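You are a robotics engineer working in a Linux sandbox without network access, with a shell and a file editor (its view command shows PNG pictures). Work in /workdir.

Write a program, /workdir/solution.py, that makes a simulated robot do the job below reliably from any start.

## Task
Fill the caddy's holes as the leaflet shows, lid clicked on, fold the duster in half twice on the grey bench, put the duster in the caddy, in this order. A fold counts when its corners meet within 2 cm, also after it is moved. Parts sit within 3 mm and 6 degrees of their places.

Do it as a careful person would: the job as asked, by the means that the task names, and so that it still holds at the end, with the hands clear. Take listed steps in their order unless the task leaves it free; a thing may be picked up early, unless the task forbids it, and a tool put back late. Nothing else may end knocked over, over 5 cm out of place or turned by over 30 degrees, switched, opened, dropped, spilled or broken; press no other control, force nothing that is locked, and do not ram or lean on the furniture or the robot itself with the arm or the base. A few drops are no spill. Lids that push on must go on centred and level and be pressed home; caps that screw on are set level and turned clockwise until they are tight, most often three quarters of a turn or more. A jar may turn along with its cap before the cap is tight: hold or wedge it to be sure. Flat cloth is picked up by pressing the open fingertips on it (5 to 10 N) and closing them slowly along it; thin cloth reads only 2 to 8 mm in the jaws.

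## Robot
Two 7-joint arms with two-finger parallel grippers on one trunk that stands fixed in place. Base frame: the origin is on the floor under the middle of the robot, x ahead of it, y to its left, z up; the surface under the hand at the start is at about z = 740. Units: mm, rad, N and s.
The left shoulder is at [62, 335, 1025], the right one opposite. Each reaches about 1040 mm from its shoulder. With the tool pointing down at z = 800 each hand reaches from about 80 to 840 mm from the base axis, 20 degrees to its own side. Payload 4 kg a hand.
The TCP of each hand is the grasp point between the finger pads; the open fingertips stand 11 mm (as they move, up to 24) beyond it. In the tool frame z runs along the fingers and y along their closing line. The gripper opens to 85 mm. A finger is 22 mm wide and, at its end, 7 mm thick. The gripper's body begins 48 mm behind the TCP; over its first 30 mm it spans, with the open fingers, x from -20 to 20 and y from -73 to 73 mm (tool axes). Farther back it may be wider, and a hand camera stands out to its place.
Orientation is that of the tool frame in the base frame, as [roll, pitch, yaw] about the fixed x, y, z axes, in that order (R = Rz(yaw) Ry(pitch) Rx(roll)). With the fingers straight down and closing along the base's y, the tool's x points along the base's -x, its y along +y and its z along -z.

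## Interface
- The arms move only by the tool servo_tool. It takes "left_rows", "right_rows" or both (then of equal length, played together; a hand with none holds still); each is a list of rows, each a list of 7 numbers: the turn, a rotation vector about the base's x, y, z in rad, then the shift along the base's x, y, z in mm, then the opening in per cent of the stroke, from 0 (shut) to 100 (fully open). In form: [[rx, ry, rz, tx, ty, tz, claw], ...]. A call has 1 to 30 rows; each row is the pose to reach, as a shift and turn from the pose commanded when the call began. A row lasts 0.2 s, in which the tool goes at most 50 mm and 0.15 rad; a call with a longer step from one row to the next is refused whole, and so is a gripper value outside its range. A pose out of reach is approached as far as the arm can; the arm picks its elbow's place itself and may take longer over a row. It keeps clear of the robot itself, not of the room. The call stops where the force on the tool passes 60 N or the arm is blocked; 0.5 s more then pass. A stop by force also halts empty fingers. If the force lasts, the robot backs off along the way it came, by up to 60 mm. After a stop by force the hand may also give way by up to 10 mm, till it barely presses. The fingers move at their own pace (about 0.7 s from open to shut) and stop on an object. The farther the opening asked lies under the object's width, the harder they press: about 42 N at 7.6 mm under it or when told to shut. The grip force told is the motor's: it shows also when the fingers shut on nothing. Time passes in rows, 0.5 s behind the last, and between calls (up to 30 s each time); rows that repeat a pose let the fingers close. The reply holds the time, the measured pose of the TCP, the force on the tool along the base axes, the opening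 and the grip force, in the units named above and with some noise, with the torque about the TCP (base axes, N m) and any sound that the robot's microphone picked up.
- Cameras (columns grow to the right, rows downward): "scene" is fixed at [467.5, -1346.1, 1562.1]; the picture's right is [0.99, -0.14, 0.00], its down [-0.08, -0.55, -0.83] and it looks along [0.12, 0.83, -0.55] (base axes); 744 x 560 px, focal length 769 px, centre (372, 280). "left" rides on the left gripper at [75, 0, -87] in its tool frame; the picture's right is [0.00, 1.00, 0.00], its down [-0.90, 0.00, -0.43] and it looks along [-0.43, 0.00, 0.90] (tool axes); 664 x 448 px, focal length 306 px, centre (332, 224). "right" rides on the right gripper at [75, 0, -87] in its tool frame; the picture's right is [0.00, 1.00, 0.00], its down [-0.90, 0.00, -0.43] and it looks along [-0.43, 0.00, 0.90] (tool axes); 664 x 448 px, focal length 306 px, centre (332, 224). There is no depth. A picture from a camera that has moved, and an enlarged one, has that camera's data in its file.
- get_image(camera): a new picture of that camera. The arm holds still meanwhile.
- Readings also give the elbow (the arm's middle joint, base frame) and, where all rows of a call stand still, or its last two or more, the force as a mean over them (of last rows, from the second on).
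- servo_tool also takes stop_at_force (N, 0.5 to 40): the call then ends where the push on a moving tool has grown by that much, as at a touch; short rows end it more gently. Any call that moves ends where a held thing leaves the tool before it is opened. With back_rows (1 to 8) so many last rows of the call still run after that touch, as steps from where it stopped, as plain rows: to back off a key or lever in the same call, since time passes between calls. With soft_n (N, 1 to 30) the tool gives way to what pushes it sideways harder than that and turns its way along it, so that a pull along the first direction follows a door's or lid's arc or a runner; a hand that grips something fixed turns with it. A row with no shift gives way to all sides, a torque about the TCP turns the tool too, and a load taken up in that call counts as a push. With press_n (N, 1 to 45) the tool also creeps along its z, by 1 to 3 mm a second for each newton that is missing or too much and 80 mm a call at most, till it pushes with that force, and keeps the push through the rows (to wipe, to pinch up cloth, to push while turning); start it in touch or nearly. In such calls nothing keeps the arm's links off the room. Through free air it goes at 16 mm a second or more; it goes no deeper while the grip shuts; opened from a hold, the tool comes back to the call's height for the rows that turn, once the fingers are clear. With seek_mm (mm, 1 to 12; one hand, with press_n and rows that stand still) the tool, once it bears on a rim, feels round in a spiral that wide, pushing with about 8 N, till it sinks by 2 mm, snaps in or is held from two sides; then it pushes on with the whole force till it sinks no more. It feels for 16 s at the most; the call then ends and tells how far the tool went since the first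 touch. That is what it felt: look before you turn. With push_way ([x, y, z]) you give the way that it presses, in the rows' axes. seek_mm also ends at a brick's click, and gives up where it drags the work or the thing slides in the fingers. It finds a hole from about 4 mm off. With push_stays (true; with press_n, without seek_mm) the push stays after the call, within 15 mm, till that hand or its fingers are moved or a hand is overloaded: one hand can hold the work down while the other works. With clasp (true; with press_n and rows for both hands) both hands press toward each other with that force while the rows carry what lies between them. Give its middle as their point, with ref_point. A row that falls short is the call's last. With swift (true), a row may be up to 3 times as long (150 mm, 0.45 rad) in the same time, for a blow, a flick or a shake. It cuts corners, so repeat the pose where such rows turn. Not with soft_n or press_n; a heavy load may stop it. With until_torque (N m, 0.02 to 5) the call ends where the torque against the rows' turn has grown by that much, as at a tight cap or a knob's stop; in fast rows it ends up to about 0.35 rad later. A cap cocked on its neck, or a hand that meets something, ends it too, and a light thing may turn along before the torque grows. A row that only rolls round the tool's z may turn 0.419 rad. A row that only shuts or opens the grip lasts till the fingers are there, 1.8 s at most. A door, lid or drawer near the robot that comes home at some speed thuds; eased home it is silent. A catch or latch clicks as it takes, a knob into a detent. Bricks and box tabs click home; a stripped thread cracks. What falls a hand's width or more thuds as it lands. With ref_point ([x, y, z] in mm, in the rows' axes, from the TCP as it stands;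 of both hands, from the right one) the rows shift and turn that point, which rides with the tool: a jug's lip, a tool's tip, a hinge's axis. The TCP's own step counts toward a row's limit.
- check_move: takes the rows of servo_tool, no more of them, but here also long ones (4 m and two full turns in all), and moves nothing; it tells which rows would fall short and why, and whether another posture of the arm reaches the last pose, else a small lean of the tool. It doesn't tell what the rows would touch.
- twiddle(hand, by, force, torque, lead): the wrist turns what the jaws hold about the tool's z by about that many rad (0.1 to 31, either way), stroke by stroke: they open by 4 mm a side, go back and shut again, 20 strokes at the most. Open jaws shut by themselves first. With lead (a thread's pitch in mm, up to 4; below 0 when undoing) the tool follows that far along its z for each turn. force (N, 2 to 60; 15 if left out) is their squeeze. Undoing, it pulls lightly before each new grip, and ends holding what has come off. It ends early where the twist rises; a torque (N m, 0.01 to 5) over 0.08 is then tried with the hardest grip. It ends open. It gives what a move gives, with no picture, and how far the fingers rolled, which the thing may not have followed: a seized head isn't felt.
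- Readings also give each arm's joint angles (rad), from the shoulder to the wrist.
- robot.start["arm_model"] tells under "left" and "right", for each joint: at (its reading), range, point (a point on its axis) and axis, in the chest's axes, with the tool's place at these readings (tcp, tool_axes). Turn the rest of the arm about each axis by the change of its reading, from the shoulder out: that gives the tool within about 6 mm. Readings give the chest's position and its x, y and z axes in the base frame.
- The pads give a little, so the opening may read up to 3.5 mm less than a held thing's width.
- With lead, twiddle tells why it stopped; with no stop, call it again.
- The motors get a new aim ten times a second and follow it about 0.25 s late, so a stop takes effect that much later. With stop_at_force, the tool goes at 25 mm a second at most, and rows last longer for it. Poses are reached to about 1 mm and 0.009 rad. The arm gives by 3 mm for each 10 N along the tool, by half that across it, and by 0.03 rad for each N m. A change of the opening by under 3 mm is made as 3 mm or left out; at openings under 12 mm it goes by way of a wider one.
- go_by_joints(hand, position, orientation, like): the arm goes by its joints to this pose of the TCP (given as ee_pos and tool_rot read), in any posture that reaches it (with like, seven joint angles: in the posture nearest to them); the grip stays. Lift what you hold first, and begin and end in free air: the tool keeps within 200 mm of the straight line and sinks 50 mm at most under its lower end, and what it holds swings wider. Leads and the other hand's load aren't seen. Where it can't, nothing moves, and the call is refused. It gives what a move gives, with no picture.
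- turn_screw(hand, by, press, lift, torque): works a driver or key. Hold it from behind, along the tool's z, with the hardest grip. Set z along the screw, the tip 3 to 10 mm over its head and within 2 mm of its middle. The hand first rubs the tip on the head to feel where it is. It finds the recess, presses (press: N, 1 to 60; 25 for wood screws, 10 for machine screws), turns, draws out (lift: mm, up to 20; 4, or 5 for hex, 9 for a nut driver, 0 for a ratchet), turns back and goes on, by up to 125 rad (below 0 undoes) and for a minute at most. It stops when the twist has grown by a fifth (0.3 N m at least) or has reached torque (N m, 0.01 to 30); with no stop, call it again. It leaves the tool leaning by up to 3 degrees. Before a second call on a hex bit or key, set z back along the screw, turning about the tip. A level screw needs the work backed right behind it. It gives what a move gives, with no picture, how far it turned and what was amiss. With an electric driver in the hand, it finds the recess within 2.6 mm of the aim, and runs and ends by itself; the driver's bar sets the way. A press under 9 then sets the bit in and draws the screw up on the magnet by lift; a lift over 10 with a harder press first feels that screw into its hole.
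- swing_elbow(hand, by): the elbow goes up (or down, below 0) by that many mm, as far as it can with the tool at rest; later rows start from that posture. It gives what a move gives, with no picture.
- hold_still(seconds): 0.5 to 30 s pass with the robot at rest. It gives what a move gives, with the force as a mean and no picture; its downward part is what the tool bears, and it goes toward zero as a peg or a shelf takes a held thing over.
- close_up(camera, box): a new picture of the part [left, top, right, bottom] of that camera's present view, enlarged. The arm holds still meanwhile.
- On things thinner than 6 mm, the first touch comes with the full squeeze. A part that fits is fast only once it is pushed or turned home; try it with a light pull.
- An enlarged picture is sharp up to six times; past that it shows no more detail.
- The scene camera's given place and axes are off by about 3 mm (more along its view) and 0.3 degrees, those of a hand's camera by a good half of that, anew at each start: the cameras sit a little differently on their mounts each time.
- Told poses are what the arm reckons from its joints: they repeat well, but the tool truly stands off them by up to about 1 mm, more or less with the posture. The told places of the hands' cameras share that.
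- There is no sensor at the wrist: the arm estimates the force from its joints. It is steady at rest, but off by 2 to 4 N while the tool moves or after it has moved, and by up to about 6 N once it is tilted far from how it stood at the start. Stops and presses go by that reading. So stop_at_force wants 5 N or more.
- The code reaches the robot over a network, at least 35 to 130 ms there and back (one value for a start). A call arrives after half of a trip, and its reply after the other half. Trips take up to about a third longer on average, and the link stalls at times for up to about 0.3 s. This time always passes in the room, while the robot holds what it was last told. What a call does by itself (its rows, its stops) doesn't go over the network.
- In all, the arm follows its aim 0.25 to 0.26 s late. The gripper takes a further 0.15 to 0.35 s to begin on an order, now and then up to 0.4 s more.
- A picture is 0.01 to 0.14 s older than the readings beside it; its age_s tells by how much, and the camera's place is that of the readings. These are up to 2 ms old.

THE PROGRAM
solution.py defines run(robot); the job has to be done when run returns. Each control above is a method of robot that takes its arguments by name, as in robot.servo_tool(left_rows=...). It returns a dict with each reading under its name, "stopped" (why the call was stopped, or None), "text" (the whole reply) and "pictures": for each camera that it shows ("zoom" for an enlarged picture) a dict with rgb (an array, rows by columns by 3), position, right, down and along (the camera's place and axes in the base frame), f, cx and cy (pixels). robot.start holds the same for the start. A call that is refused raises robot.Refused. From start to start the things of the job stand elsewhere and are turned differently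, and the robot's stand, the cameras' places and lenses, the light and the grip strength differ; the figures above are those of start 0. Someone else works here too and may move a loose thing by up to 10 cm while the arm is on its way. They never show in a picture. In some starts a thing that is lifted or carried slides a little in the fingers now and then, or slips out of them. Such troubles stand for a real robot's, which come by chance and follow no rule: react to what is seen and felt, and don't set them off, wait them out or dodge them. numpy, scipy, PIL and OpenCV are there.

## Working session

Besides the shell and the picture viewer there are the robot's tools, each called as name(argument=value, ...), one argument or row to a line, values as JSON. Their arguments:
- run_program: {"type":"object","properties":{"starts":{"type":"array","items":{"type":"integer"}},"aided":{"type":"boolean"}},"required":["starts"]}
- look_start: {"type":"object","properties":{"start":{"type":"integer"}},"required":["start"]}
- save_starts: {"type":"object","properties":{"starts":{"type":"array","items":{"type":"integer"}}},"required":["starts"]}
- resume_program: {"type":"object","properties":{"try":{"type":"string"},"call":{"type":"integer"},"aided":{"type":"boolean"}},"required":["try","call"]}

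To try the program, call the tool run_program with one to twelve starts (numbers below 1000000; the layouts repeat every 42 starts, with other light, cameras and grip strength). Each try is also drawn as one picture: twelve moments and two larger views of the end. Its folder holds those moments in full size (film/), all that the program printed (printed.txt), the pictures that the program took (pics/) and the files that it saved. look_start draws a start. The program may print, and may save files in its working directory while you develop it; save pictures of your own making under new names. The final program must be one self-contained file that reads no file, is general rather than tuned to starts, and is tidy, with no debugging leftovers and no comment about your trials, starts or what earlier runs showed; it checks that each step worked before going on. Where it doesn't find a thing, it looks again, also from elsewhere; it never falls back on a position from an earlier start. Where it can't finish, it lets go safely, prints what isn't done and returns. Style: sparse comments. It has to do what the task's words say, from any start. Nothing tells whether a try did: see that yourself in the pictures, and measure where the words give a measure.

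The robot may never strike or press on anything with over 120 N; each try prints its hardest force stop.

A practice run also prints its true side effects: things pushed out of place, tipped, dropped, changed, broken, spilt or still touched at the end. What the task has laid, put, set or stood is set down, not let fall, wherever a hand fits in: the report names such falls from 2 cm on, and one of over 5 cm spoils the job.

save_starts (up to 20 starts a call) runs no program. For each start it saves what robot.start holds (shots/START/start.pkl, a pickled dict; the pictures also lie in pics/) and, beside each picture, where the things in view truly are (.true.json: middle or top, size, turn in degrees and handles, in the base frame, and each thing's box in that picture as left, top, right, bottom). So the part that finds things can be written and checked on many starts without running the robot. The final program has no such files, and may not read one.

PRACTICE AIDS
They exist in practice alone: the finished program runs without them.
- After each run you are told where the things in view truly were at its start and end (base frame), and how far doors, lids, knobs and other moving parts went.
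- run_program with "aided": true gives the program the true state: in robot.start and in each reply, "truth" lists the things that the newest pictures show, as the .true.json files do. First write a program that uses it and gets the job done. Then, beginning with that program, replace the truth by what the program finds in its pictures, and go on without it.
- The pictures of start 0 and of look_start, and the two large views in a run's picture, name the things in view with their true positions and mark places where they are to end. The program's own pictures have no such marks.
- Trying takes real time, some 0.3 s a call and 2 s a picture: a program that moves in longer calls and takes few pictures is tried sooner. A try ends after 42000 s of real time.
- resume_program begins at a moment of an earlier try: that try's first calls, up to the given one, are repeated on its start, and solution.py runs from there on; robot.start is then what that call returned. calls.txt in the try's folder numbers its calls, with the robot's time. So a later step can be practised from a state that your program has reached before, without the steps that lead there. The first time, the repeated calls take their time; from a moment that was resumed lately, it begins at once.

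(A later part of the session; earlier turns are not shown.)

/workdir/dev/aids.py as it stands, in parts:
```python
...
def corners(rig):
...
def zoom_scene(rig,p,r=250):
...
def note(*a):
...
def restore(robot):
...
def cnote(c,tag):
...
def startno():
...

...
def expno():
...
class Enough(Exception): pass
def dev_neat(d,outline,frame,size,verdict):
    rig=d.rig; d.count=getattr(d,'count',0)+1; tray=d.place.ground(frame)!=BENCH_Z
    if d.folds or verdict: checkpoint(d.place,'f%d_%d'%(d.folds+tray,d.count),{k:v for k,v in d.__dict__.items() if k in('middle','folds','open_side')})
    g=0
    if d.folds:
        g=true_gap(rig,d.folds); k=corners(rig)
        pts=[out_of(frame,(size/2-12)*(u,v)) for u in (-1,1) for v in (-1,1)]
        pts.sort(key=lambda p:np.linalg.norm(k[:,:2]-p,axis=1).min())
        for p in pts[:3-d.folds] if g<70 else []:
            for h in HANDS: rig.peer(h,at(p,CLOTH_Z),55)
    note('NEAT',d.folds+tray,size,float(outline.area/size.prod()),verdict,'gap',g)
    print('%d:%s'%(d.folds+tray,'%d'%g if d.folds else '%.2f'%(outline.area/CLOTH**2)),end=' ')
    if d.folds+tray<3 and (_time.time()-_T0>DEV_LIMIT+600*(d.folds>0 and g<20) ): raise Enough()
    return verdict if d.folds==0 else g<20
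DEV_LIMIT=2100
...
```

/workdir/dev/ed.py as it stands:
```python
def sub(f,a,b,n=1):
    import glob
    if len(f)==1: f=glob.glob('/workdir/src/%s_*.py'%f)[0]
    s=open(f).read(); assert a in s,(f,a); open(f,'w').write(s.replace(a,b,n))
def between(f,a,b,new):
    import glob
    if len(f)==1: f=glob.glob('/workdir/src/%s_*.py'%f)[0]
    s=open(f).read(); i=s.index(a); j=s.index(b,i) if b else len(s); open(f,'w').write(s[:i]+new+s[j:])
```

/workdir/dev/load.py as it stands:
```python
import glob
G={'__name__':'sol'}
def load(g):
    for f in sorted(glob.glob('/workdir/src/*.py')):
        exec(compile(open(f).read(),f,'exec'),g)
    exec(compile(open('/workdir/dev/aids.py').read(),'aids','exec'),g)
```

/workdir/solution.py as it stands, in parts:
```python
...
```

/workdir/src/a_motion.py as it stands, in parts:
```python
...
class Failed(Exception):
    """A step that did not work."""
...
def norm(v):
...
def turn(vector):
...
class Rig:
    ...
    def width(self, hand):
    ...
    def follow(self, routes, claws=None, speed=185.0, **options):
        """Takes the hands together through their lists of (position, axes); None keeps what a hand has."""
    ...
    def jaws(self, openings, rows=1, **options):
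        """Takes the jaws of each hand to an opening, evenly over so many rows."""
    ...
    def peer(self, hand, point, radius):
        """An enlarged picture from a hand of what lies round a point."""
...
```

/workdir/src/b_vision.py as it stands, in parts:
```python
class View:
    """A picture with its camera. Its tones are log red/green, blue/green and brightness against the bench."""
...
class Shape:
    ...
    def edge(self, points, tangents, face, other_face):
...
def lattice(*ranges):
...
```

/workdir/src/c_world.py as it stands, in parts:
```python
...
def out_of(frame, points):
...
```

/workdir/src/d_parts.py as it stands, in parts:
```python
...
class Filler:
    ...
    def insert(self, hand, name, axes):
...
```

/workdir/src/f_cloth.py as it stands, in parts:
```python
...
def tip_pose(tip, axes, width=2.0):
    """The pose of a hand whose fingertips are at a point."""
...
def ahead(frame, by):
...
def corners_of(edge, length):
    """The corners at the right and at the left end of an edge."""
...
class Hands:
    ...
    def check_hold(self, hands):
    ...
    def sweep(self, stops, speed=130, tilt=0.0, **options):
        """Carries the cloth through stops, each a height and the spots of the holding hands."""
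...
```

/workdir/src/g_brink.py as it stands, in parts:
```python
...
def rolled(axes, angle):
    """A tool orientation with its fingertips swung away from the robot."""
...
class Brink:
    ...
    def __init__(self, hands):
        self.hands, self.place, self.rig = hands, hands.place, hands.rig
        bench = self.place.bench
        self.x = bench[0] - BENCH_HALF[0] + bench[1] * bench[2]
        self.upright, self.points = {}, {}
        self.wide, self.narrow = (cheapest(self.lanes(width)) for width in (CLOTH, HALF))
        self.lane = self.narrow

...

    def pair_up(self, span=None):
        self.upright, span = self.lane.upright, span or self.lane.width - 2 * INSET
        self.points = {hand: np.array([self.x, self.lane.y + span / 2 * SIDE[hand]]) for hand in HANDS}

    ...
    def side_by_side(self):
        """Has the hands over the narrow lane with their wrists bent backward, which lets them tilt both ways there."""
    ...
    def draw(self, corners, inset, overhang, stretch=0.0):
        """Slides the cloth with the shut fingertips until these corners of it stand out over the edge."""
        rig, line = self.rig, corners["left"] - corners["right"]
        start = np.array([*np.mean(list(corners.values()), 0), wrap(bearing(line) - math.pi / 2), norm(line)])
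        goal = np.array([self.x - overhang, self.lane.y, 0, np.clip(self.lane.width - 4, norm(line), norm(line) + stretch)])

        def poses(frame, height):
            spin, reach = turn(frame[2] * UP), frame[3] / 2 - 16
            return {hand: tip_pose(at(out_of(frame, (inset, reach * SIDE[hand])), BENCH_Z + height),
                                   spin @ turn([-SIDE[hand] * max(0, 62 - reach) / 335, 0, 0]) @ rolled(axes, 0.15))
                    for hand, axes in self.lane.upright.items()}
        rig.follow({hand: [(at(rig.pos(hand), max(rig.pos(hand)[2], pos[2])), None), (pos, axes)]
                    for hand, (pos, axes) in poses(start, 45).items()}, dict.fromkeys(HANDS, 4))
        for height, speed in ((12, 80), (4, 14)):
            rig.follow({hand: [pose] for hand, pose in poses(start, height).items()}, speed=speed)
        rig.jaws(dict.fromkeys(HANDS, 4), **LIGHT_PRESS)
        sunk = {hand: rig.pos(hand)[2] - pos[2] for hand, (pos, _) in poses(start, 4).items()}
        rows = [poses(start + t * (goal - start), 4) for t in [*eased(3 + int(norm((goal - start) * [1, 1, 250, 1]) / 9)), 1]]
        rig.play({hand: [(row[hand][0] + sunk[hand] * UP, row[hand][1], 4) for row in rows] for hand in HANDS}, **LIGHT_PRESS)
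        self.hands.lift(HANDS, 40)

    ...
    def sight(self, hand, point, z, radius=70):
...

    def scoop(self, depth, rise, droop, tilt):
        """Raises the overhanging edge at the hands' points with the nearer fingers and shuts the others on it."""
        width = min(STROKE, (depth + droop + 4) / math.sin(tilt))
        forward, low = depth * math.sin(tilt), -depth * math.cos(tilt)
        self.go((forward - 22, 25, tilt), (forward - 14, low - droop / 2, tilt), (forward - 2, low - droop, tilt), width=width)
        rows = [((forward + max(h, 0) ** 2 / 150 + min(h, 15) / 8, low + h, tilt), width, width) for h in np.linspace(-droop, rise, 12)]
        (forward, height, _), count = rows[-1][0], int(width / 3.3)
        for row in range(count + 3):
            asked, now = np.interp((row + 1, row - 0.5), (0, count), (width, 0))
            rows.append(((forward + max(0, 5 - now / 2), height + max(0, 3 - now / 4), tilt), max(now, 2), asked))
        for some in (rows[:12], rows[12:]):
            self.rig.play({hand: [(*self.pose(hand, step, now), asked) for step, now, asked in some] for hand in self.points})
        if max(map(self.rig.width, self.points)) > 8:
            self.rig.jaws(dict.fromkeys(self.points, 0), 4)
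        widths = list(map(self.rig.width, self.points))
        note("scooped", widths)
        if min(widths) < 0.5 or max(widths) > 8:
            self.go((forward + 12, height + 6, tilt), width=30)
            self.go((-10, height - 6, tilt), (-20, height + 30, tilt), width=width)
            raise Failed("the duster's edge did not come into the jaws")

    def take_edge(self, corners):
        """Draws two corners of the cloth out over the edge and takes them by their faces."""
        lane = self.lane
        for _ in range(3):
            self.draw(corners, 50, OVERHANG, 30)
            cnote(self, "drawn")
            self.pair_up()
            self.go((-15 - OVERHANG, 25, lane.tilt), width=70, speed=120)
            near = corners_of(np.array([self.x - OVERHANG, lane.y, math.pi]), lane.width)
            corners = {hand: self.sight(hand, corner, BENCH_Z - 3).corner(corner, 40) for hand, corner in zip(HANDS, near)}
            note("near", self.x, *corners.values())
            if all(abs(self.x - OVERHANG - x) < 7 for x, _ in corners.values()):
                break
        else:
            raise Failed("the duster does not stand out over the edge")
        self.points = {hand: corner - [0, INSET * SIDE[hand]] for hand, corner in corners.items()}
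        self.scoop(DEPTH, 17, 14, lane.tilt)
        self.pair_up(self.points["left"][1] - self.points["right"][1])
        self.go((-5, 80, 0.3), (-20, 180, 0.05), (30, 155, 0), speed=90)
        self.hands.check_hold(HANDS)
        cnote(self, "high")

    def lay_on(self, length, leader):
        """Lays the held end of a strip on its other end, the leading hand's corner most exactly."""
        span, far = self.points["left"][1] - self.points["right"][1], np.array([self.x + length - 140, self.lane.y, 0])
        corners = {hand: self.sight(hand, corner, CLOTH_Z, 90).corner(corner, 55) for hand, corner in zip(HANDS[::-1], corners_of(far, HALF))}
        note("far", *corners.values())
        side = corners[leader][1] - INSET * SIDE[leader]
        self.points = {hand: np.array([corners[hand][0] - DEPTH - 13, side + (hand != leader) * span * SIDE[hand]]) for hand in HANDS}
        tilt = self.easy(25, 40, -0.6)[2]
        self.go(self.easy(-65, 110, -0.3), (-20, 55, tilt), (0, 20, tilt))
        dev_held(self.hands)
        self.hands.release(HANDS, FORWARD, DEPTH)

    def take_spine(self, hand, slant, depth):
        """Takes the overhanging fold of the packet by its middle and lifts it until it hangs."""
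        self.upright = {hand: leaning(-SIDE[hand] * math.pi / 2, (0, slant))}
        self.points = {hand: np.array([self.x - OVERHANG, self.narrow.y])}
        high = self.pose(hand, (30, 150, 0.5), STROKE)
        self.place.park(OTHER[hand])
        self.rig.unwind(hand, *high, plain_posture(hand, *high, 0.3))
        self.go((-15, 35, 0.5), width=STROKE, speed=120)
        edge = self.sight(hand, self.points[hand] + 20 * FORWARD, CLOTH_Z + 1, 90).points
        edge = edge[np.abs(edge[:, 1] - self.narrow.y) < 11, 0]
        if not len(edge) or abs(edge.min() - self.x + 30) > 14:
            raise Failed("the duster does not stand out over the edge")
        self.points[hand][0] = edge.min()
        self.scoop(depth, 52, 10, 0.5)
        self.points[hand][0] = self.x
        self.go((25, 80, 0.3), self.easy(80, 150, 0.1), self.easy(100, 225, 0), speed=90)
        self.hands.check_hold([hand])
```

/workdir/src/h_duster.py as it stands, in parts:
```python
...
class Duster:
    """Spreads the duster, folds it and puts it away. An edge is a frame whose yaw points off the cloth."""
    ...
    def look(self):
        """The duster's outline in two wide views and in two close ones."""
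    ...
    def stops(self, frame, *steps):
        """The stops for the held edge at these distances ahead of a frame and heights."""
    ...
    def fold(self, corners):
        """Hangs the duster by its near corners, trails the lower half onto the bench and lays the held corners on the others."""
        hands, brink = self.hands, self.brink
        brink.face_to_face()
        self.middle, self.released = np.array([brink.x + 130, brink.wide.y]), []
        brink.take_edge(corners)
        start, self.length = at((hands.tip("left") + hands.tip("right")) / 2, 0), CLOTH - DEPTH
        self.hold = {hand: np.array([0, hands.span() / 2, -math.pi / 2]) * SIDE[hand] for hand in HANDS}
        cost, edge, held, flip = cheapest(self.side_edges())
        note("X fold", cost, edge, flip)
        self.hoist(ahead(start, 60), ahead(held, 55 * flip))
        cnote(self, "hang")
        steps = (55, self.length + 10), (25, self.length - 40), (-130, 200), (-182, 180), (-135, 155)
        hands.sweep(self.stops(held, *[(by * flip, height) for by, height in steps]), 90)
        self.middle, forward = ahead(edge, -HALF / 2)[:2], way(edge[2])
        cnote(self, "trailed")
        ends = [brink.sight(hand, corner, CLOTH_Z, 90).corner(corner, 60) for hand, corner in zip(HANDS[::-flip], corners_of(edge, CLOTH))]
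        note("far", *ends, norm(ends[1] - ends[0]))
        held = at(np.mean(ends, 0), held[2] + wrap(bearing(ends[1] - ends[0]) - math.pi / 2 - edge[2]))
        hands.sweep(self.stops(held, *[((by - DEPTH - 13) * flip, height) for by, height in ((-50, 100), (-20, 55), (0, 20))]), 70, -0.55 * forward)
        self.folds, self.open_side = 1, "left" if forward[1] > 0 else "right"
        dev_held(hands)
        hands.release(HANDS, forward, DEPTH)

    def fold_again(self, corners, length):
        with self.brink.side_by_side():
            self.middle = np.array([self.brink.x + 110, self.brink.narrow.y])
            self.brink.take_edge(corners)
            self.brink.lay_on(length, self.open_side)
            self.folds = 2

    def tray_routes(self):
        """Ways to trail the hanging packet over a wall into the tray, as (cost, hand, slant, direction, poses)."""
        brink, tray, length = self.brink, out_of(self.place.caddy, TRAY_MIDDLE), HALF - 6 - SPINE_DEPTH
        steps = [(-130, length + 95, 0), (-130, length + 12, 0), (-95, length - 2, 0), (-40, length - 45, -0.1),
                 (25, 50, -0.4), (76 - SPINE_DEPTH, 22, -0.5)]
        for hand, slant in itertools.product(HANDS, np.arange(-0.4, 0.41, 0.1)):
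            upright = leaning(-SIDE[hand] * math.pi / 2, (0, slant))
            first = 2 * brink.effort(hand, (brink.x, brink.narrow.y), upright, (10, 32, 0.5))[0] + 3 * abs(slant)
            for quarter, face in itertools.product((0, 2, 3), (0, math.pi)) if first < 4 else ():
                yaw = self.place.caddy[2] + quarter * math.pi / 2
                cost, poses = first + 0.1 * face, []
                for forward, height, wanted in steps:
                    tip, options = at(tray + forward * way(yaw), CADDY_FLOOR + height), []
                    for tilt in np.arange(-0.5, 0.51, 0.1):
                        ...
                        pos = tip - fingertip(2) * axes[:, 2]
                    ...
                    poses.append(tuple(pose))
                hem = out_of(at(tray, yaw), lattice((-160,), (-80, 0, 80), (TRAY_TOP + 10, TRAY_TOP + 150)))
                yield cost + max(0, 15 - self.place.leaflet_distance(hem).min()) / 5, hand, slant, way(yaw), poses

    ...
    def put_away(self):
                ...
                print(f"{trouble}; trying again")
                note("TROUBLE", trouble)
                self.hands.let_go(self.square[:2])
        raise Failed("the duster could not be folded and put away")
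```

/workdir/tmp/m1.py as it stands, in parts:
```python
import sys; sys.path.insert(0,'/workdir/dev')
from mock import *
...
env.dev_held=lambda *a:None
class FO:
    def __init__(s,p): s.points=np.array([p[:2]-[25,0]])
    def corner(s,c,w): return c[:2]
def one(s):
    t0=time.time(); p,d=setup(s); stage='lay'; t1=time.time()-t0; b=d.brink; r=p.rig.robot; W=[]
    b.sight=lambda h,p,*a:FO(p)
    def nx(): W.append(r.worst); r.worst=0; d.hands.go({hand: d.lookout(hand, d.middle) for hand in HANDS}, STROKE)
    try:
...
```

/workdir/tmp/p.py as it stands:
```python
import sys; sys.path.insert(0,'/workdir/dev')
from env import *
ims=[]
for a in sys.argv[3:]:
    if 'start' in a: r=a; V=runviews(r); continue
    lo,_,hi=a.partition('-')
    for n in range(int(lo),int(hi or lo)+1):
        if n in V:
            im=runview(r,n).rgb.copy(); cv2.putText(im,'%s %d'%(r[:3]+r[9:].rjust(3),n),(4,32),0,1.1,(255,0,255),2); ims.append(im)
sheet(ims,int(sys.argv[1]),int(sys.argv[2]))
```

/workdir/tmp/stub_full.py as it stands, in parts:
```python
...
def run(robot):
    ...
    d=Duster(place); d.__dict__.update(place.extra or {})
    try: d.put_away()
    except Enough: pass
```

View /workdir/tmp/a.png

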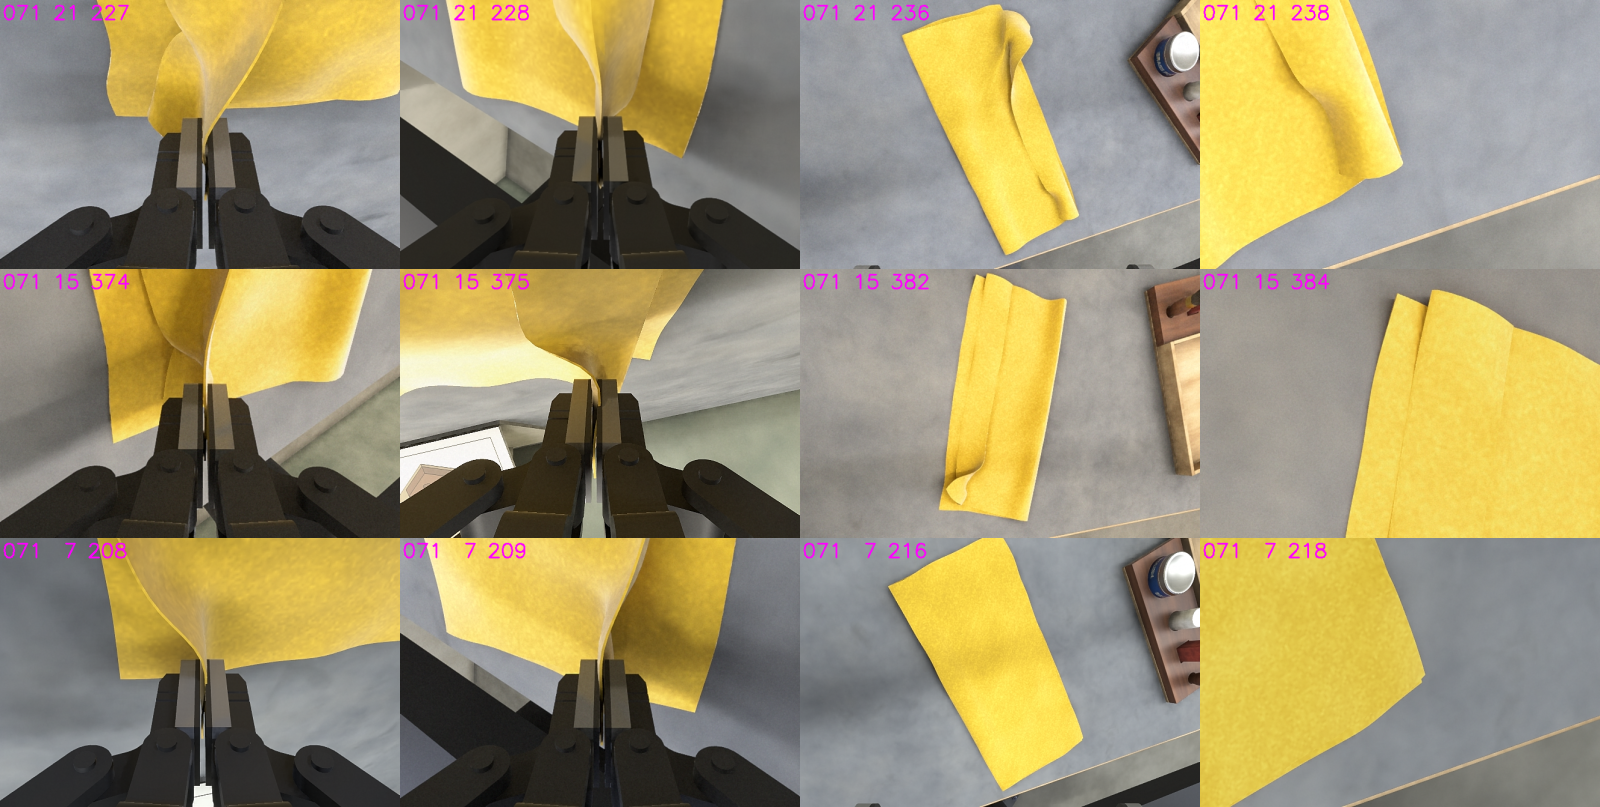

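```bash
cd /workdir && grep -E "LOOK 1|CHECKPOINT" runs/071_start7/notes.txt | head -5 | sed 's/\[\[.*\]\]//' | cut -c1-120; grep CHECKPOINT runs/071_start{21,15,4,3,0}/notes.txt | grep f0 | awk '{print $1,$4}' | tr '\n' ' '; python3 tmp/p.py 4 400 071_start7 233-234 071_start4 231-232
```

```text
[133 t223] CHECKPOINT filled
[185 t333] CHECKPOINT f0_4
[217 t404] LOOK 1 area 0.50  sides [306, 1, 307, 3] open 0.52 top 752.00 w 85.00 85.00
[217 t404] CHECKPOINT f1_5
[252 t474] LOOK 1 area 0.48  sides [302, 2, 301, 3] open 0.51 top 748.00 w 85.00 85.00
runs/071_start21/notes.txt:[204 f0_6 runs/071_start15/notes.txt:[351 f0_11 runs/071_start4/notes.txt:[219 f0_4 runs/071_start4/notes.txt:[256 f0_5 runs/071_start4/notes.txt:[308 f0_7 runs/071_start4/notes.txt:[345 f0_8 runs/071_start4/notes.txt:[382 f0_9 runs/071_start4/notes.txt:[419 f0_10 runs/071_start4/notes.txt:[459 f0_11 runs/071_start3/notes.txt:[174 f0_5 runs/071_start3/notes.txt:[211 f0_6 runs/071_start3/notes.txt:[248 f0_7 runs/071_start0/notes.txt:[277 f0_10 runs/071_start0/notes.txt:[314 f0_11 runs/071_start0/notes.txt:[351 f0_12 
```

View /workdir/tmp/a.png

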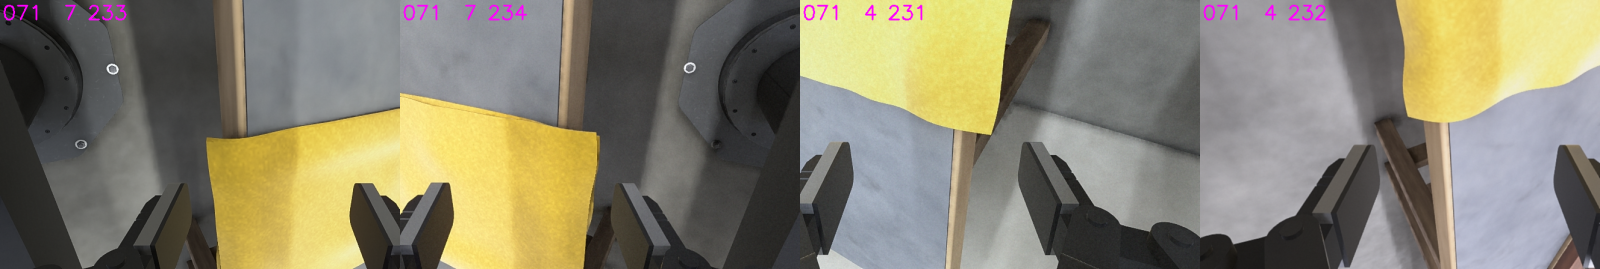

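```bash
cd /workdir && python3 - <<'E'
import sys; sys.path.insert(0,'dev')
from ed import *
between('g',"        if max(map(self.rig.width, self.points)) > 8:\n            self.rig.jaws","    def lay_on",'''        if max(map(self.rig.width, self.points)) > 8:
            self.rig.jaws(dict.fromkeys(self.points, 0), 4)
        note("scooped", list(map(self.rig.width, self.points)))
        if all(0.5 < self.rig.width(hand) < 8 for hand in self.points):
            return True
        self.go((forward + 6, height, tilt), width=30)
        self.go((-14, height - 10, tilt), (-20, height + 30, tilt), width=width)
        return False

    def overhang(self, outline, y):
        """The outermost point of the cloth in the way of a finger at y."""
        x = outline.points[np.abs(outline.points[:, 1] - y) < 9, 0].min(initial=self.x)
        if not 9 < self.x - x < 45:
            raise Failed("the duster does not stand out over the edge")
        return np.array([x, y])

    def draw_back(self, length):
        """Slides overhanging cloth of this length back onto the bench."""
        near = corners_of(np.array([self.x - OVERHANG, self.lane.y, math.pi]), self.lane.width - 10)
        self.draw({hand: corner[:2] for hand, corner in zip(HANDS, near)}, length - 60, -30)

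    def take_edge(self, corners, length, fold_side=None):
        """Draws two corners of the cloth out over the edge and takes them by their faces, keeping off the bulge of a fold."""
        lane = self.lane
        self.draw(corners, 50, OVERHANG, 30)
        cnote(self, "drawn")
        near = corners_of(np.array([self.x - OVERHANG, lane.y, math.pi]), lane.width)
        try:
            for attempt in range(3):
                self.pair_up()
                self.go((-15 - OVERHANG, 25, lane.tilt), width=70, speed=120)
                for hand, corner in zip(HANDS, near):
                    outline = self.sight(hand, corner, BENCH_Z - 3)
                    self.insets[hand] = INSET + (12 + 3 * attempt) * (hand == fold_side)
                    self.points[hand] = self.overhang(outline, outline.corner(corner, 40)[1] - self.insets[hand] * SIDE[hand])
                note("near", self.x, *self.points.values())
                span = self.points["left"][1] - self.points["right"][1]
                self.upright = self.splayed(span)
                if self.scoop(DEPTH, 17 + 4 * attempt, 14 + 4 * attempt, lane.tilt):
                    break
            else:
                raise Failed("the duster's edge did not come into the jaws")
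        except Failed:
            self.draw_back(length)
            raise
        self.pair_up(span)
        self.go((-5, 80, 0.3), (-20, 180, 0.05), (30, 155, 0), speed=90)
        self.hands.check_hold(HANDS)
        cnote(self, "high")

''')
sub('g','''        self.upright, span = self.lane.upright, span or self.lane.width - 2 * INSET
''','''        span = span or self.lane.width - 2 * INSET
        self.upright = self.splayed(span)
''')
sub('g','''    def pair_up(self''','''    def splayed(self, span):
        """The upright stances in which the hands keep off each other with their fingertips so far apart."""
        return {hand: turn([-SIDE[hand] * max(0, 126 - span) / 500, 0, 0]) @ axes for hand, axes in self.lane.upright.items()}

    def pair_up(self''')
between('g',"            return {hand: tip_pose(at(out_of(frame, (inset","        rig.follow({hand: [(at(rig.pos(hand), max(rig.pos(hand)[2], pos[2]))",'''            return {hand: tip_pose(at(out_of(frame, (inset, reach * SIDE[hand])), BENCH_Z + height), spin @ rolled(axes, 0.15))
                    for hand, axes in self.splayed(2 * reach).items()}
''')
sub('g',"self.upright, self.points = {}, {}","self.upright, self.points, self.insets = {}, {}, {}")
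sub('g',"corners[leader][1] - INSET * SIDE[leader]","corners[leader][1] - self.insets[leader] * SIDE[leader]")
between('g',"        edge = self.sight(hand, self.points[hand] + 20","        self.points[hand][0] = self.x\n",'''        self.points[hand] = self.overhang(self.sight(hand, self.points[hand] + 20 * FORWARD, CLOTH_Z + 1, 90), self.narrow.y)
        if not self.scoop(depth, 52, 10, 0.5):
            raise Failed("the duster's fold did not come into the jaws")
''')
sub('h',"brink.take_edge(corners)\n        start","brink.take_edge(corners, 200)\n        start")
sub('h',"self.brink.take_edge(corners)","self.brink.take_edge(corners, length, OTHER[self.open_side])")
sub('h',"(-182, 180), (-135, 155)","(-182, 180), (-170, 132)")
between('h',"        hands.sweep(self.stops(held, *[((by - DEPTH","        self.folds, self.open_side",'''        steps = (-105, 108), (-55, 58), (-DEPTH - 6, 9)
        hands.sweep(self.stops(held, *[(by * flip, height) for by, height in steps]), 70, -0.3 * forward)
''')
sub('h','''                note("TROUBLE", trouble)
''','''                dev_trouble(self, trouble)
''')
E
cat >> dev/aids.py <<'E'
def dev_trouble(d,t):
    note('TROUBLE',t); d.troubles=getattr(d,'troubles',[])+[(str(t),getattr(d,'count',0))]
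    if len(d.troubles)>2 and len(set(d.troubles[-3:]))==1: raise Enough()
E
python3 - <<'E'
import sys; sys.path.insert(0,'/workdir/dev')
from ed import *
sub('/workdir/tmp/m1.py',"s.points=np.array([p[:2]-[25,0]])","s.points=np.array([[BX[0]-24,p[1]+k] for k in range(-60,60,4)])")
sub('/workdir/tmp/m1.py',"class FO","BX=[0]\nclass FO")
sub('/workdir/tmp/m1.py',"    b.sight=","    BX[0]=b.x; b.sight=")
sub('/workdir/dev/aids.py',"    return verdict if","    if d.folds and g>=20 and getattr(d,'once',0): raise Enough()\n    return verdict if")
sub('/workdir/tmp/stub_full.py',"    try: d.put_away()","    d.once=robot.start['clock']>1\n    try: d.put_away()")
E
python3 tmp/m1.py 1 15 24; cp tmp/stub_full.py solution.py
```

```text
1 E215 W 4.4 y60 t0.40 s0.41,-0.05 N 2.9 y0 t0.40 s0.00,0.00 ['1.75 [425.4 97. 1.3] 1'] ok w[0. 1. 1.2 1.4] 1s
HARD r 1.4 m500 s1.85 4/5 [ 0. 0.9 -0. 0.7 -0.1 2. -1.2] stow:260
15 E465 W 0.3 y20 t0.50 s0.08,-0.03 N 0.0 y0 t0.50 s0.00,0.00 ['3.04 [675.4 157. 1.3] 1'] ok w[1.2 1.1 1.1 1. ] 1s
24 E365 W 3.1 y240 t0.50 s-0.52,0.02 N 1.9 y100 t0.50 s0.23,0.19 ['2.32 [575.4 197. 1.3] 1'] ok w[0.8 1.2 1.3 1.1] 1s
HARD l 0.9 m595 s0.04 4/6 [-1.5 1.1 -0.8 2.4 0.2 0.1 2.5] scoop:159 go:82
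HARD l 0.9 m603 s0.04 0/12 [-1.4 1.1 -0.8 2.4 0.2 0. 2.5] take_edge:205 scoop:166
HARD l 0.9 m598 s0.11 19/24 [-1.5 1.1 -0.8 2.4 0.2 0.1 2.5] take_edge:205 scoop:166
```

resume_program(
  try="071_start21",
  call=204,
  aided=true,
)

```text
start 21: the program ran to its end; ended at 710 s after 134 calls; force stops 0; side effects: none; picture: runs/072_start21/film.png
truly, at the start (base frame, mm): wooden caddy middle [560.0, -427.0, 757.0], turned -147.0 degrees; blue polish can middle [440.0, 119.0, 761.0], turned -165.0 degrees; white lime stick middle [455.0, -145.0, 768.0], turned 70.0 degrees; red rouge bar middle [416.0, -15.0, 771.0], turned 55.0 degrees; dabbing brush middle [384.0, -122.0, 781.0], turned -94.0 degrees; can lid middle [436.0, 245.0, 745.0], turned -158.0 degrees; duster middle [651.0, 141.0, 760.0], its own corners [[682.0, 242.0, 741.0], [663.0, 145.0, 741.0], [612.0, 3.0, 741.0], [648.0, 116.0, 756.0]], 19% lying open; grey bench top [675.0, -180.0, 740.0], turned -90.0 degrees; caddy top [583.0, -462.0, 746.0], turned -147.0 degrees
truly, at the end (base frame, mm): wooden caddy middle [560.0, -427.0, 757.0], turned -147.0 degrees; blue polish can middle [561.0, -292.0, 767.0], turned 139.0 degrees; white lime stick middle [505.0, -329.0, 774.0], turned 72.0 degrees; red rouge bar middle [462.0, -356.0, 777.0], turned 33.0 degrees; dabbing brush middle [423.0, -381.0, 788.0], turned -91.0 degrees; can lid middle [561.0, -292.0, 786.0], turned -165.0 degrees; duster middle [572.0, -467.0, 752.0], its own corners [[467.0, -446.0, 747.0], [519.0, -477.0, 746.0], [469.0, -446.0, 749.0], [464.0, -446.0, 748.0]], 27% lying open; grey bench top [675.0, -180.0, 740.0], turned -90.0 degrees; caddy top [583.0, -462.0, 746.0], turned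 -147.0 degrees
0:0.79 1:7 it found no way there; nothing moved; trying again
1:7 2:17 3:63
```

resume_program(
  try="071_start4",
  call=219,
  aided=true,
)

```text
start 4: the program ran to its end; ended at 625 s after 100 calls; force stops 0; side effects: none; picture: runs/073_start4/film.png
truly, at the start (base frame, mm): wooden caddy middle [634.0, -503.0, 757.0], turned -108.0 degrees; blue polish can middle [481.0, -99.0, 761.0], turned 99.0 degrees; white lime stick middle [486.0, 37.0, 768.0], turned 179.0 degrees; red rouge bar middle [405.0, -40.0, 771.0], turned 70.0 degrees; dabbing brush middle [422.0, -107.0, 781.0], turned 86.0 degrees; can lid middle [472.0, 186.0, 745.0], turned -57.0 degrees; duster middle [658.0, 51.0, 763.0], its own corners [[698.0, 135.0, 741.0], [663.0, 59.0, 741.0], [596.0, -84.0, 741.0], [603.0, 71.0, 749.0]], 19% lying open; grey bench top [725.0, -180.0, 740.0], turned -90.0 degrees; caddy top [674.0, -516.0, 746.0], turned -108.0 degrees; leaflet middle [853.0, -110.0, 873.0], turned -94.0 degrees
truly, at the end (base frame, mm): wooden caddy middle [634.0, -503.0, 757.0], turned -109.0 degrees; blue polish can middle [550.0, -397.0, 767.0], turned 66.0 degrees; white lime stick middle [530.0, -459.0, 774.0], turned -155.0 degrees; red rouge bar middle [513.0, -507.0, 777.0], turned -109.0 degrees; dabbing brush middle [498.0, -552.0, 788.0], turned 143.0 degrees; can lid middle [550.0, -397.0, 786.0], turned -46.0 degrees; duster middle [537.0, 10.0, 742.0], its own corners [[379.0, 76.0, 741.0], [376.0, 73.0, 741.0], [688.0, 98.0, 742.0], [696.0, 75.0, 741.0]], 51% lying open; grey bench top [725.0, -180.0, 740.0], turned -90.0 degrees; caddy top [674.0, -516.0, 746.0], turned -109.0 degrees
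0:0.86 1:14 the duster's edge did not come into the jaws; trying again
1:24
```

```bash
cd /workdir; for s in 072_start21 073_start4; do echo == $s; grep -E "drawn|near|scooped|high|hang|HELD|far|NEAT [123]|LOOK [123]|X |REFUSED|CHECKP" runs/$s/notes.txt | sed 's/ sides.* top/ top/; s/ w .*//; s/, /,/g' | cut -c1-150; done
```

```text
== 072_start21
[209 t402] near edge 297.62 0.91 1.30 0.11 (0,2) (3,3)
[209 t402] CHECKPOINT f0_1
[219 t424] drawn [[298,153,738],[501,123,745],[497,-146,742],[299,-160,737]] top 759.00
[222 t426] near 316.12 [295.  141.3] [ 299.1 -146.5]
[225 t437] scooped [1.6,1.6]
[226 t441] high [[348,153,907],[374,120,745],[359,-150,742],[346,-151,909]] top 909.00
[226 t441] X fold 2.13 [526.6 -97.   -1.3] 1
[227 t448] hang [[685,-108,1089],[693,-139,782],[403,-207,777],[391,-188,1083]] top 1089.00
[230 t453] far [ 383.5 -133.4] [675.5 -55.8] 302.12
[233 t458] HELD [663.5 -37.2 751.7] [ 384.2 -110.4  750.4] [[673,-35,764],[675,-58,741],[382,-130,744],[376,-116,762]] top 765.00
[240 t472] LOOK 1 area 0.50 [[679,-52,743],[675,-58,741],[382,-130,742],[382,-133,743]] top 754.00
[240 t472] CHECKPOINT f1_2
[244 t472] NEAT 1 [315.2 157.5] 0.97 True gap 7.48
[246 t475] REFUSED go_by_joints it found no way there; nothing moved
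[257 t500] LOOK 1 area 0.50 [[679,-52,743],[675,-58,741],[382,-130,742],[382,-133,743]] top 754.00
[257 t500] CHECKPOINT f1_3
[261 t500] NEAT 1 [314.3 157.4] 0.98 True gap 7.48
[271 t532] drawn [[607,-77,744],[603,-81,741],[300,-74,730],[298,-78,730]] top 753.00
[274 t534] near 315.12 [295.1  51.3] [296.1 -65.3]
[277 t550] scooped [3.9,2.3]
[278 t554] high [[466,-71,744],[464,-72,741],[346,-61,910],[346,-63,918]] top 918.00
[280 t554] far [466.6 -69.4] [476.1  78.4]
[283 t558] HELD [447.9  61.4 759.5] [437.6 -54.9 759.1] [[465,-72,744],[464,-72,741],[448,-57,775],[453,-58,780]] top 780.00
[292 t587] LOOK 2 area 0.26 [[465,-73,742],[464,-73,741],[466,-61,743],[479,-65,741]] top 767.00
[292 t587] CHECKPOINT f2_4
[294 t587] NEAT 2 [165.6 160.8] 0.94 False gap 17.00
[312 t634] drawn [[448,-79,742],[447,-80,741],[448,-70,743],[460,-73,742]] top 757.00
[315 t654] X stow 0.52 right -0.00 [0.83 0.55] -1.00
[322 t675] scooped [2.3]
[323 t678] hang [[405,-67,814],[393,-62,821],[411,-58,816],[408,-73,813]] top 975.00
[336 t709] LOOK 2 area 0.25 [[467,-446,747],[519,-477,746],[469,-446,749],[464,-446,748]] top 768.00
[336 t709] CHECKPOINT f3_5
[338 t709] NEAT 3 [162.2 158.6] 0.95 False gap 63.17
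== 073_start4
[224 t427] near edge 305.93 1.13 0.98 0.02 (1,1) (2,2)
[224 t427] CHECKPOINT f0_1
[234 t447] drawn [[584,161,747],[347,153,740],[351,-155,727],[579,-150,746]] top 747.00
[237 t448] near 364.58 [346.6 143.8] [ 348.6 -134.8]
[240 t464] scooped [1.7,2.0]
[241 t468] high [[460,153,746],[396,143,911],[395,-155,907],[443,-155,747]] top 911.00
[241 t468] X fold 2.34 [575.  157.    1.3] 1
[242 t475] hang [[447,227,771],[446,247,1087],[732,164,1096],[748,189,789]] top 1096.00
[245 t480] far [729.2 102.6] [434.4 192.2] 308.03
[248 t485] HELD [440.7 167.1 750.9] [710.2  86.2 756. ] [[435,194,741],[436,173,766],[723,80,771],[733,103,741]] top 774.00
[255 t499] LOOK 1 area 0.49 [[435,194,741],[442,190,742],[728,118,746],[733,105,741]] top 761.00
[255 t499] CHECKPOINT f1_2
[259 t499] NEAT 1 [321.  163.1] 0.90 False gap 14.80
[269 t531] drawn [[350,77,724],[350,76,739],[645,99,746],[654,88,741]] top 761.00
[272 t533] near 364.45 [346.5  65.3] [346.3 -51.8]
[276 t546] scooped [11.6,15.2]
[281 t550] near 364.45 [339.5  65.4] [337.4 -48.5]
[285 t564] scooped [12.9,1.7]
[290 t568] near 364.45 [342.2  67.2] [337.1 -47.3]
[293 t581] scooped [0.0,1.7]
[315 t624] LOOK 1 area 0.49 [[379,76,741],[376,73,741],[688,98,742],[696,75,741]] top 756.00
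[315 t624] CHECKPOINT f1_3
[319 t624] NEAT 1 [318.8 159.8] 0.95 False gap 24.37
```

```bash
cd /workdir && awk '$1>=323 && $1<=329' runs/072_start21/trace.txt | sed 's/ F\[.*C\[/ C[/; s/, /,/g' | cut -c1-230; awk '$1>=244 && $1<=247' runs/072_start21/trace.txt | sed 's/ C\[.*//; s/, /,/g' | cut -c1-330; python3 tmp/p.py 4 400 072_start21 282-283 291 293 324 335 337-338 073_start4 254 271-272 280
```

```text
323 t678.3 (1356s) servo_tool {'right_rows': 14} r [415.8   0.  990.1] hd90 lean[-0.  0.] w2.3 C[[405,-67,814],[393,-62,821],[411,-58,816],[408,-73,813]] 
324 t678.3 (1357s) get_image {'camera': 'scene'}  
325 t678.3 (1358s) close_up {'camera': 'scene','box': [61,126,264,278]}  
326 t680.9 (1367s) swing_elbow {'hand': 'right','by': 41.10077818125569} r [415.9   0.  990.1] hd90 lean[-0.  0.] w2.3 C[[406,-67,813],[393,-61,821],[411,-58,816],[408,-73,813]] 
327 t686.4 (1390s) servo_tool {'right_rows': 24} r [ 474.6 -533.7  989. ] hd-57 lean[-0.  0.] w2.3 C[[433,-483,811],[460,-481,819],[427,-485,817],[423,-480,811]] 
328 t693.4 (1423s) servo_tool {'right_rows': 28} r [ 630.3 -431.3  791.8] hd-57 lean[-14.  -9.] w2.3 C[[467,-446,747],[519,-477,746],[467,-447,749],[464,-446,748]] 
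329 t698.0 (1432s) servo_tool {'right_rows': 17} r [ 660.7 -412.3  871.8] hd-57 lean[-14.  -9.] w25.5 C[[467,-446,747],[519,-477,746],[469,-446,749],[464,-446,748]] 
244 t471.5 (1034s) close_up {'camera': 'right','box': [306,0,430,83]}  
245 t474.8 (1035s) servo_tool {'left_rows': 6,'right_rows': 6} l [429.3 230.  959.9] hd-0 lean[ 0. -0.] w4.7 F[0.  0.6 0.6] J[-0.2  0.3 -0.6  1.8  0.2  1.  -0.5] r [ 430.  -230.3  959.9] hd0 lean[ 0. -0.] w3.9 F[ 0.6 -3.  -0.1] J[ 0.2  0.3 -0.1  1.8  0.   1.  -0.3] 
247 t479.0 (1038s) servo_tool {'left_rows': 17,'right_rows': 17} l [430.4 230.1 960.3] hd90 lean[ 8. -0.] w4.7 F[ 1.   0.8 -0.3] J[ 0.1  0.2 -0.3  2.   0.1  0.9 -2. ] r [ 429.3 -230.1  960. ] hd-90 lean[9. 1.] w3.9 F[ 1.4 -2.5  0.4] J[ 0.4  0.2  0.1  2.   0.   0.8 -1.9] 
```

View /workdir/tmp/a.png

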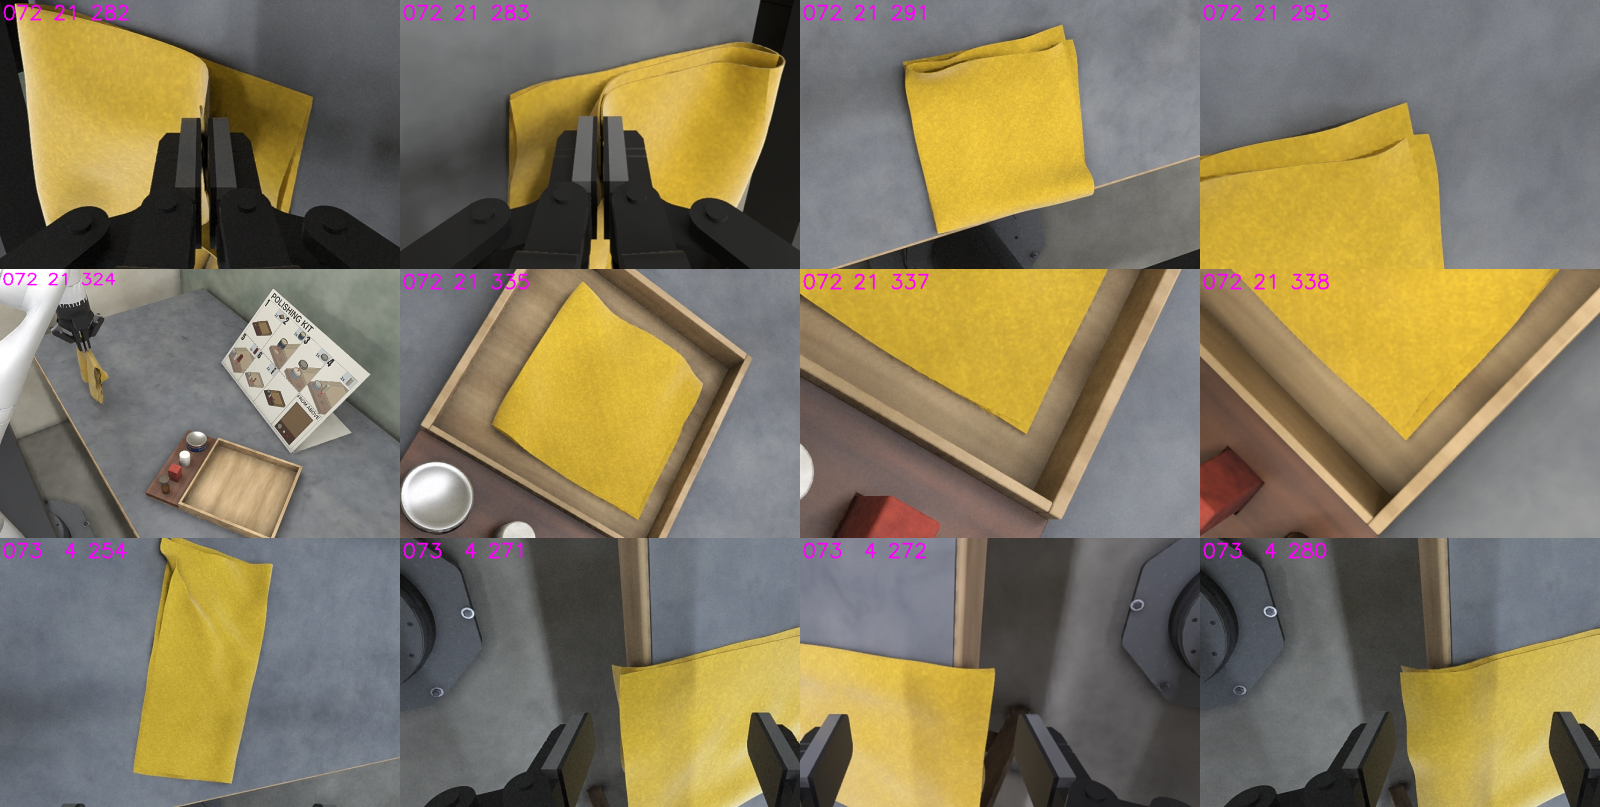

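```bash
cd /workdir; python3 - <<'E'
import sys; sys.path.insert(0,'dev')
from ed import *
between('h',"        steps = [(-130, length + 95","        for hand, slant in",'''        steps = [(-175, 225, 0), (-175, 164, 0), (-100, 150, 0), (-40, 100, -0.1), (25, 50, -0.4), (76 - SPINE_DEPTH, 22, -0.5)]
''')
sub('h',"brink, tray, length = self.brink, out_of(self.place.caddy, TRAY_MIDDLE), HALF - 6 - SPINE_DEPTH","brink, tray = self.brink, out_of(self.place.caddy, TRAY_MIDDLE)")
sub('h',"lattice((-160,)","lattice((-195,)")
sub('g',"def scoop(self, depth, rise, droop, tilt):","def scoop(self, depth, path, tilt):")
sub('g','''shuts the others on it."""
''','''shuts the others on it.

        The path gives the heights and the forward shifts of the place on the pads, so deep in the jaws, that meets the edge.
        """
        droop, rise = -path[0][0], path[0][-1]
''')
between('g',"        rows = [((forward + max(h, 0)","        (forward, height, _), count",'''        rows = [((forward + np.interp(h, *path), low + h, tilt), width, width) for h in np.linspace(-droop, rise, 12)]
''')
sub('g',"self.scoop(depth, 52, 10, 0.5)","self.scoop(depth, ((-10, 15, 34, 52), (-2, 3, 10, 20)), 0.5)")
sub('g',"self.scoop(DEPTH, 17 + 4 * attempt, 14 + 4 * attempt, lane.tilt)","self.scoop(DEPTH, ((-18, 0, 17), (-2, 0, 4)), lane.tilt)")
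E
cat > tmp/head.py <<'E'
import os; os.environ['OPENBLAS_NUM_THREADS']='1'
import sys; sys.path.insert(0,'/workdir/dev')
import load; load.load(globals())
def run(robot):
    place=restore(robot); d=Duster(place); d.__dict__.update(place.extra); h,rig,b=d.hands,d.rig,d.brink
    rig._sv=View(__import__('pickle').load(open('/workdir/shots/%d/start.pkl'%(startno()%42),'rb'))['pictures']['scene'])
    def P(tag): print(tag,rig.width('left'),rig.width('right'),str(corners(rig).astype(int).tolist()).replace(' ',''))
    def Z(p,r=110): zoom_scene(rig,p,r)
    def rel(hand): k=(corners(rig)-h.tip(hand))@rig.axes(hand); return str(k[np.linalg.norm(k,axis=1)<70].round().astype(int).tolist()).replace(' ','')
    e=expno()
E
cat tmp/head.py - > solution.py <<'E'
    k=corners(rig); P('s')
    wide,close=d.look(); frame,size=close.box(0.0)
    near = corners_of(ahead(frame + [0, 0, math.pi], size[0] / 2), size[1])
    with b.side_by_side():
        b.draw({hand: close.corner(corner, 60) for hand, corner in zip(HANDS, near)},50,OVERHANG,30)
        near = corners_of(np.array([b.x - OVERHANG, b.lane.y, math.pi]), HALF)
        for depth,path in [(20,((-20,0,14,32),(-2,0,3,18))),(20,((-20,0,16,42),(-2,0,3,24))),(16,((-20,0,14,28),(-2,0,3,14))),(24,((-20,0,20,42),(-2,0,3,22)))]:
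            b.pair_up(); b.go((-15 - OVERHANG, 25, .5), width=70, speed=120)
            for hand, corner in zip(HANDS, near):
                o = b.sight(hand, corner, BENCH_Z - 3)
                b.points[hand] = b.overhang(o, o.corner(corner, 40)[1] - (14+12*(hand!=d.open_side)) * SIDE[hand])
                b.points[hand][0]=min(b.points[hand][0],b.x-6-depth/2)
            b.upright=b.splayed(116); k=corners(rig); print(np.array(list(b.points.values())).round().ravel(),k[k[:,0]<b.x+40].ravel())
            rig.jaws0=rig.jaws; go=b.go; n=[0]
            def go2(*a,**kw):
                n[0]+=1
                if n[0]==1: go(*a,**kw)
            b.go=go2; b.scoop(depth,path,0.5); b.go=go
            for hd in HANDS: rig.peer(hd,h.tip(hd),40)
            print(depth,path[0][-1],rig.width('left'),rig.width('right'),rel(d.open_side))
            go((depth/2+2,6,.5)); go((depth/2+2,6,.5),(-14,-4,.5),(-20,30,.5),width=60)
E
```

```text
(no output)
```

resume_program(
  try="073_start4",
  call=255,
  aided=true,
)

```text
start 4: the program crashed; ended at 574 s after 30 calls; force stops 0; side effects: none; picture: runs/074_start4/film.png
truly, at the start (base frame, mm): wooden caddy middle [634.0, -503.0, 757.0], turned -108.0 degrees; blue polish can middle [481.0, -99.0, 761.0], turned 99.0 degrees; white lime stick middle [486.0, 37.0, 768.0], turned 179.0 degrees; red rouge bar middle [405.0, -40.0, 771.0], turned 70.0 degrees; dabbing brush middle [422.0, -107.0, 781.0], turned 86.0 degrees; can lid middle [472.0, 186.0, 745.0], turned -57.0 degrees; duster middle [658.0, 51.0, 763.0], its own corners [[698.0, 135.0, 741.0], [663.0, 59.0, 741.0], [596.0, -84.0, 741.0], [603.0, 71.0, 749.0]], 19% lying open; grey bench top [725.0, -180.0, 740.0], turned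 -90.0 degrees; caddy top [674.0, -516.0, 746.0], turned -108.0 degrees; leaflet middle [853.0, -110.0, 873.0], turned -94.0 degrees
truly, at the end (base frame, mm): wooden caddy middle [634.0, -503.0, 757.0], turned -109.0 degrees; blue polish can middle [550.0, -397.0, 767.0], turned 66.0 degrees; white lime stick middle [530.0, -459.0, 774.0], turned -155.0 degrees; red rouge bar middle [513.0, -507.0, 777.0], turned -109.0 degrees; dabbing brush middle [498.0, -552.0, 788.0], turned 143.0 degrees; can lid middle [550.0, -397.0, 786.0], turned -46.0 degrees; duster middle [508.0, 9.0, 743.0], its own corners [[417.0, 79.0, 749.0], [427.0, 74.0, 744.0], [647.0, 96.0, 746.0], [655.0, 85.0, 741.0]], 45% lying open; grey bench top [725.0, -180.0, 740.0], turned -90.0 degrees; caddy top [674.0, -516.0, 746.0], turned -109.0 degrees
s 85.1 85.1 [[435,194,741],[442,190,742],[728,118,746],[733,105,741]]
[349.  66. 345. -50.] [351.  78. 725. 352.  77. 739.]
20 32 0.0 0.0 [[14,27,24],[9,34,34]]
Traceback (most recent call last):
  File "solution.py", line 21, in run
    b.points[hand] = b.overhang(o, o.corner(corner, 40)[1] - (14+12*(hand!=d.open_side)) * SIDE[hand])
                                   ~~~~~~~~^^^^^^^^^^^^
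  File "/workdir/src/e_outline.py", line 64, in corner
    raise Failed("the duster's corner is not where it should be")
<run_path>.Failed: the duster's corner is not where it should be
```

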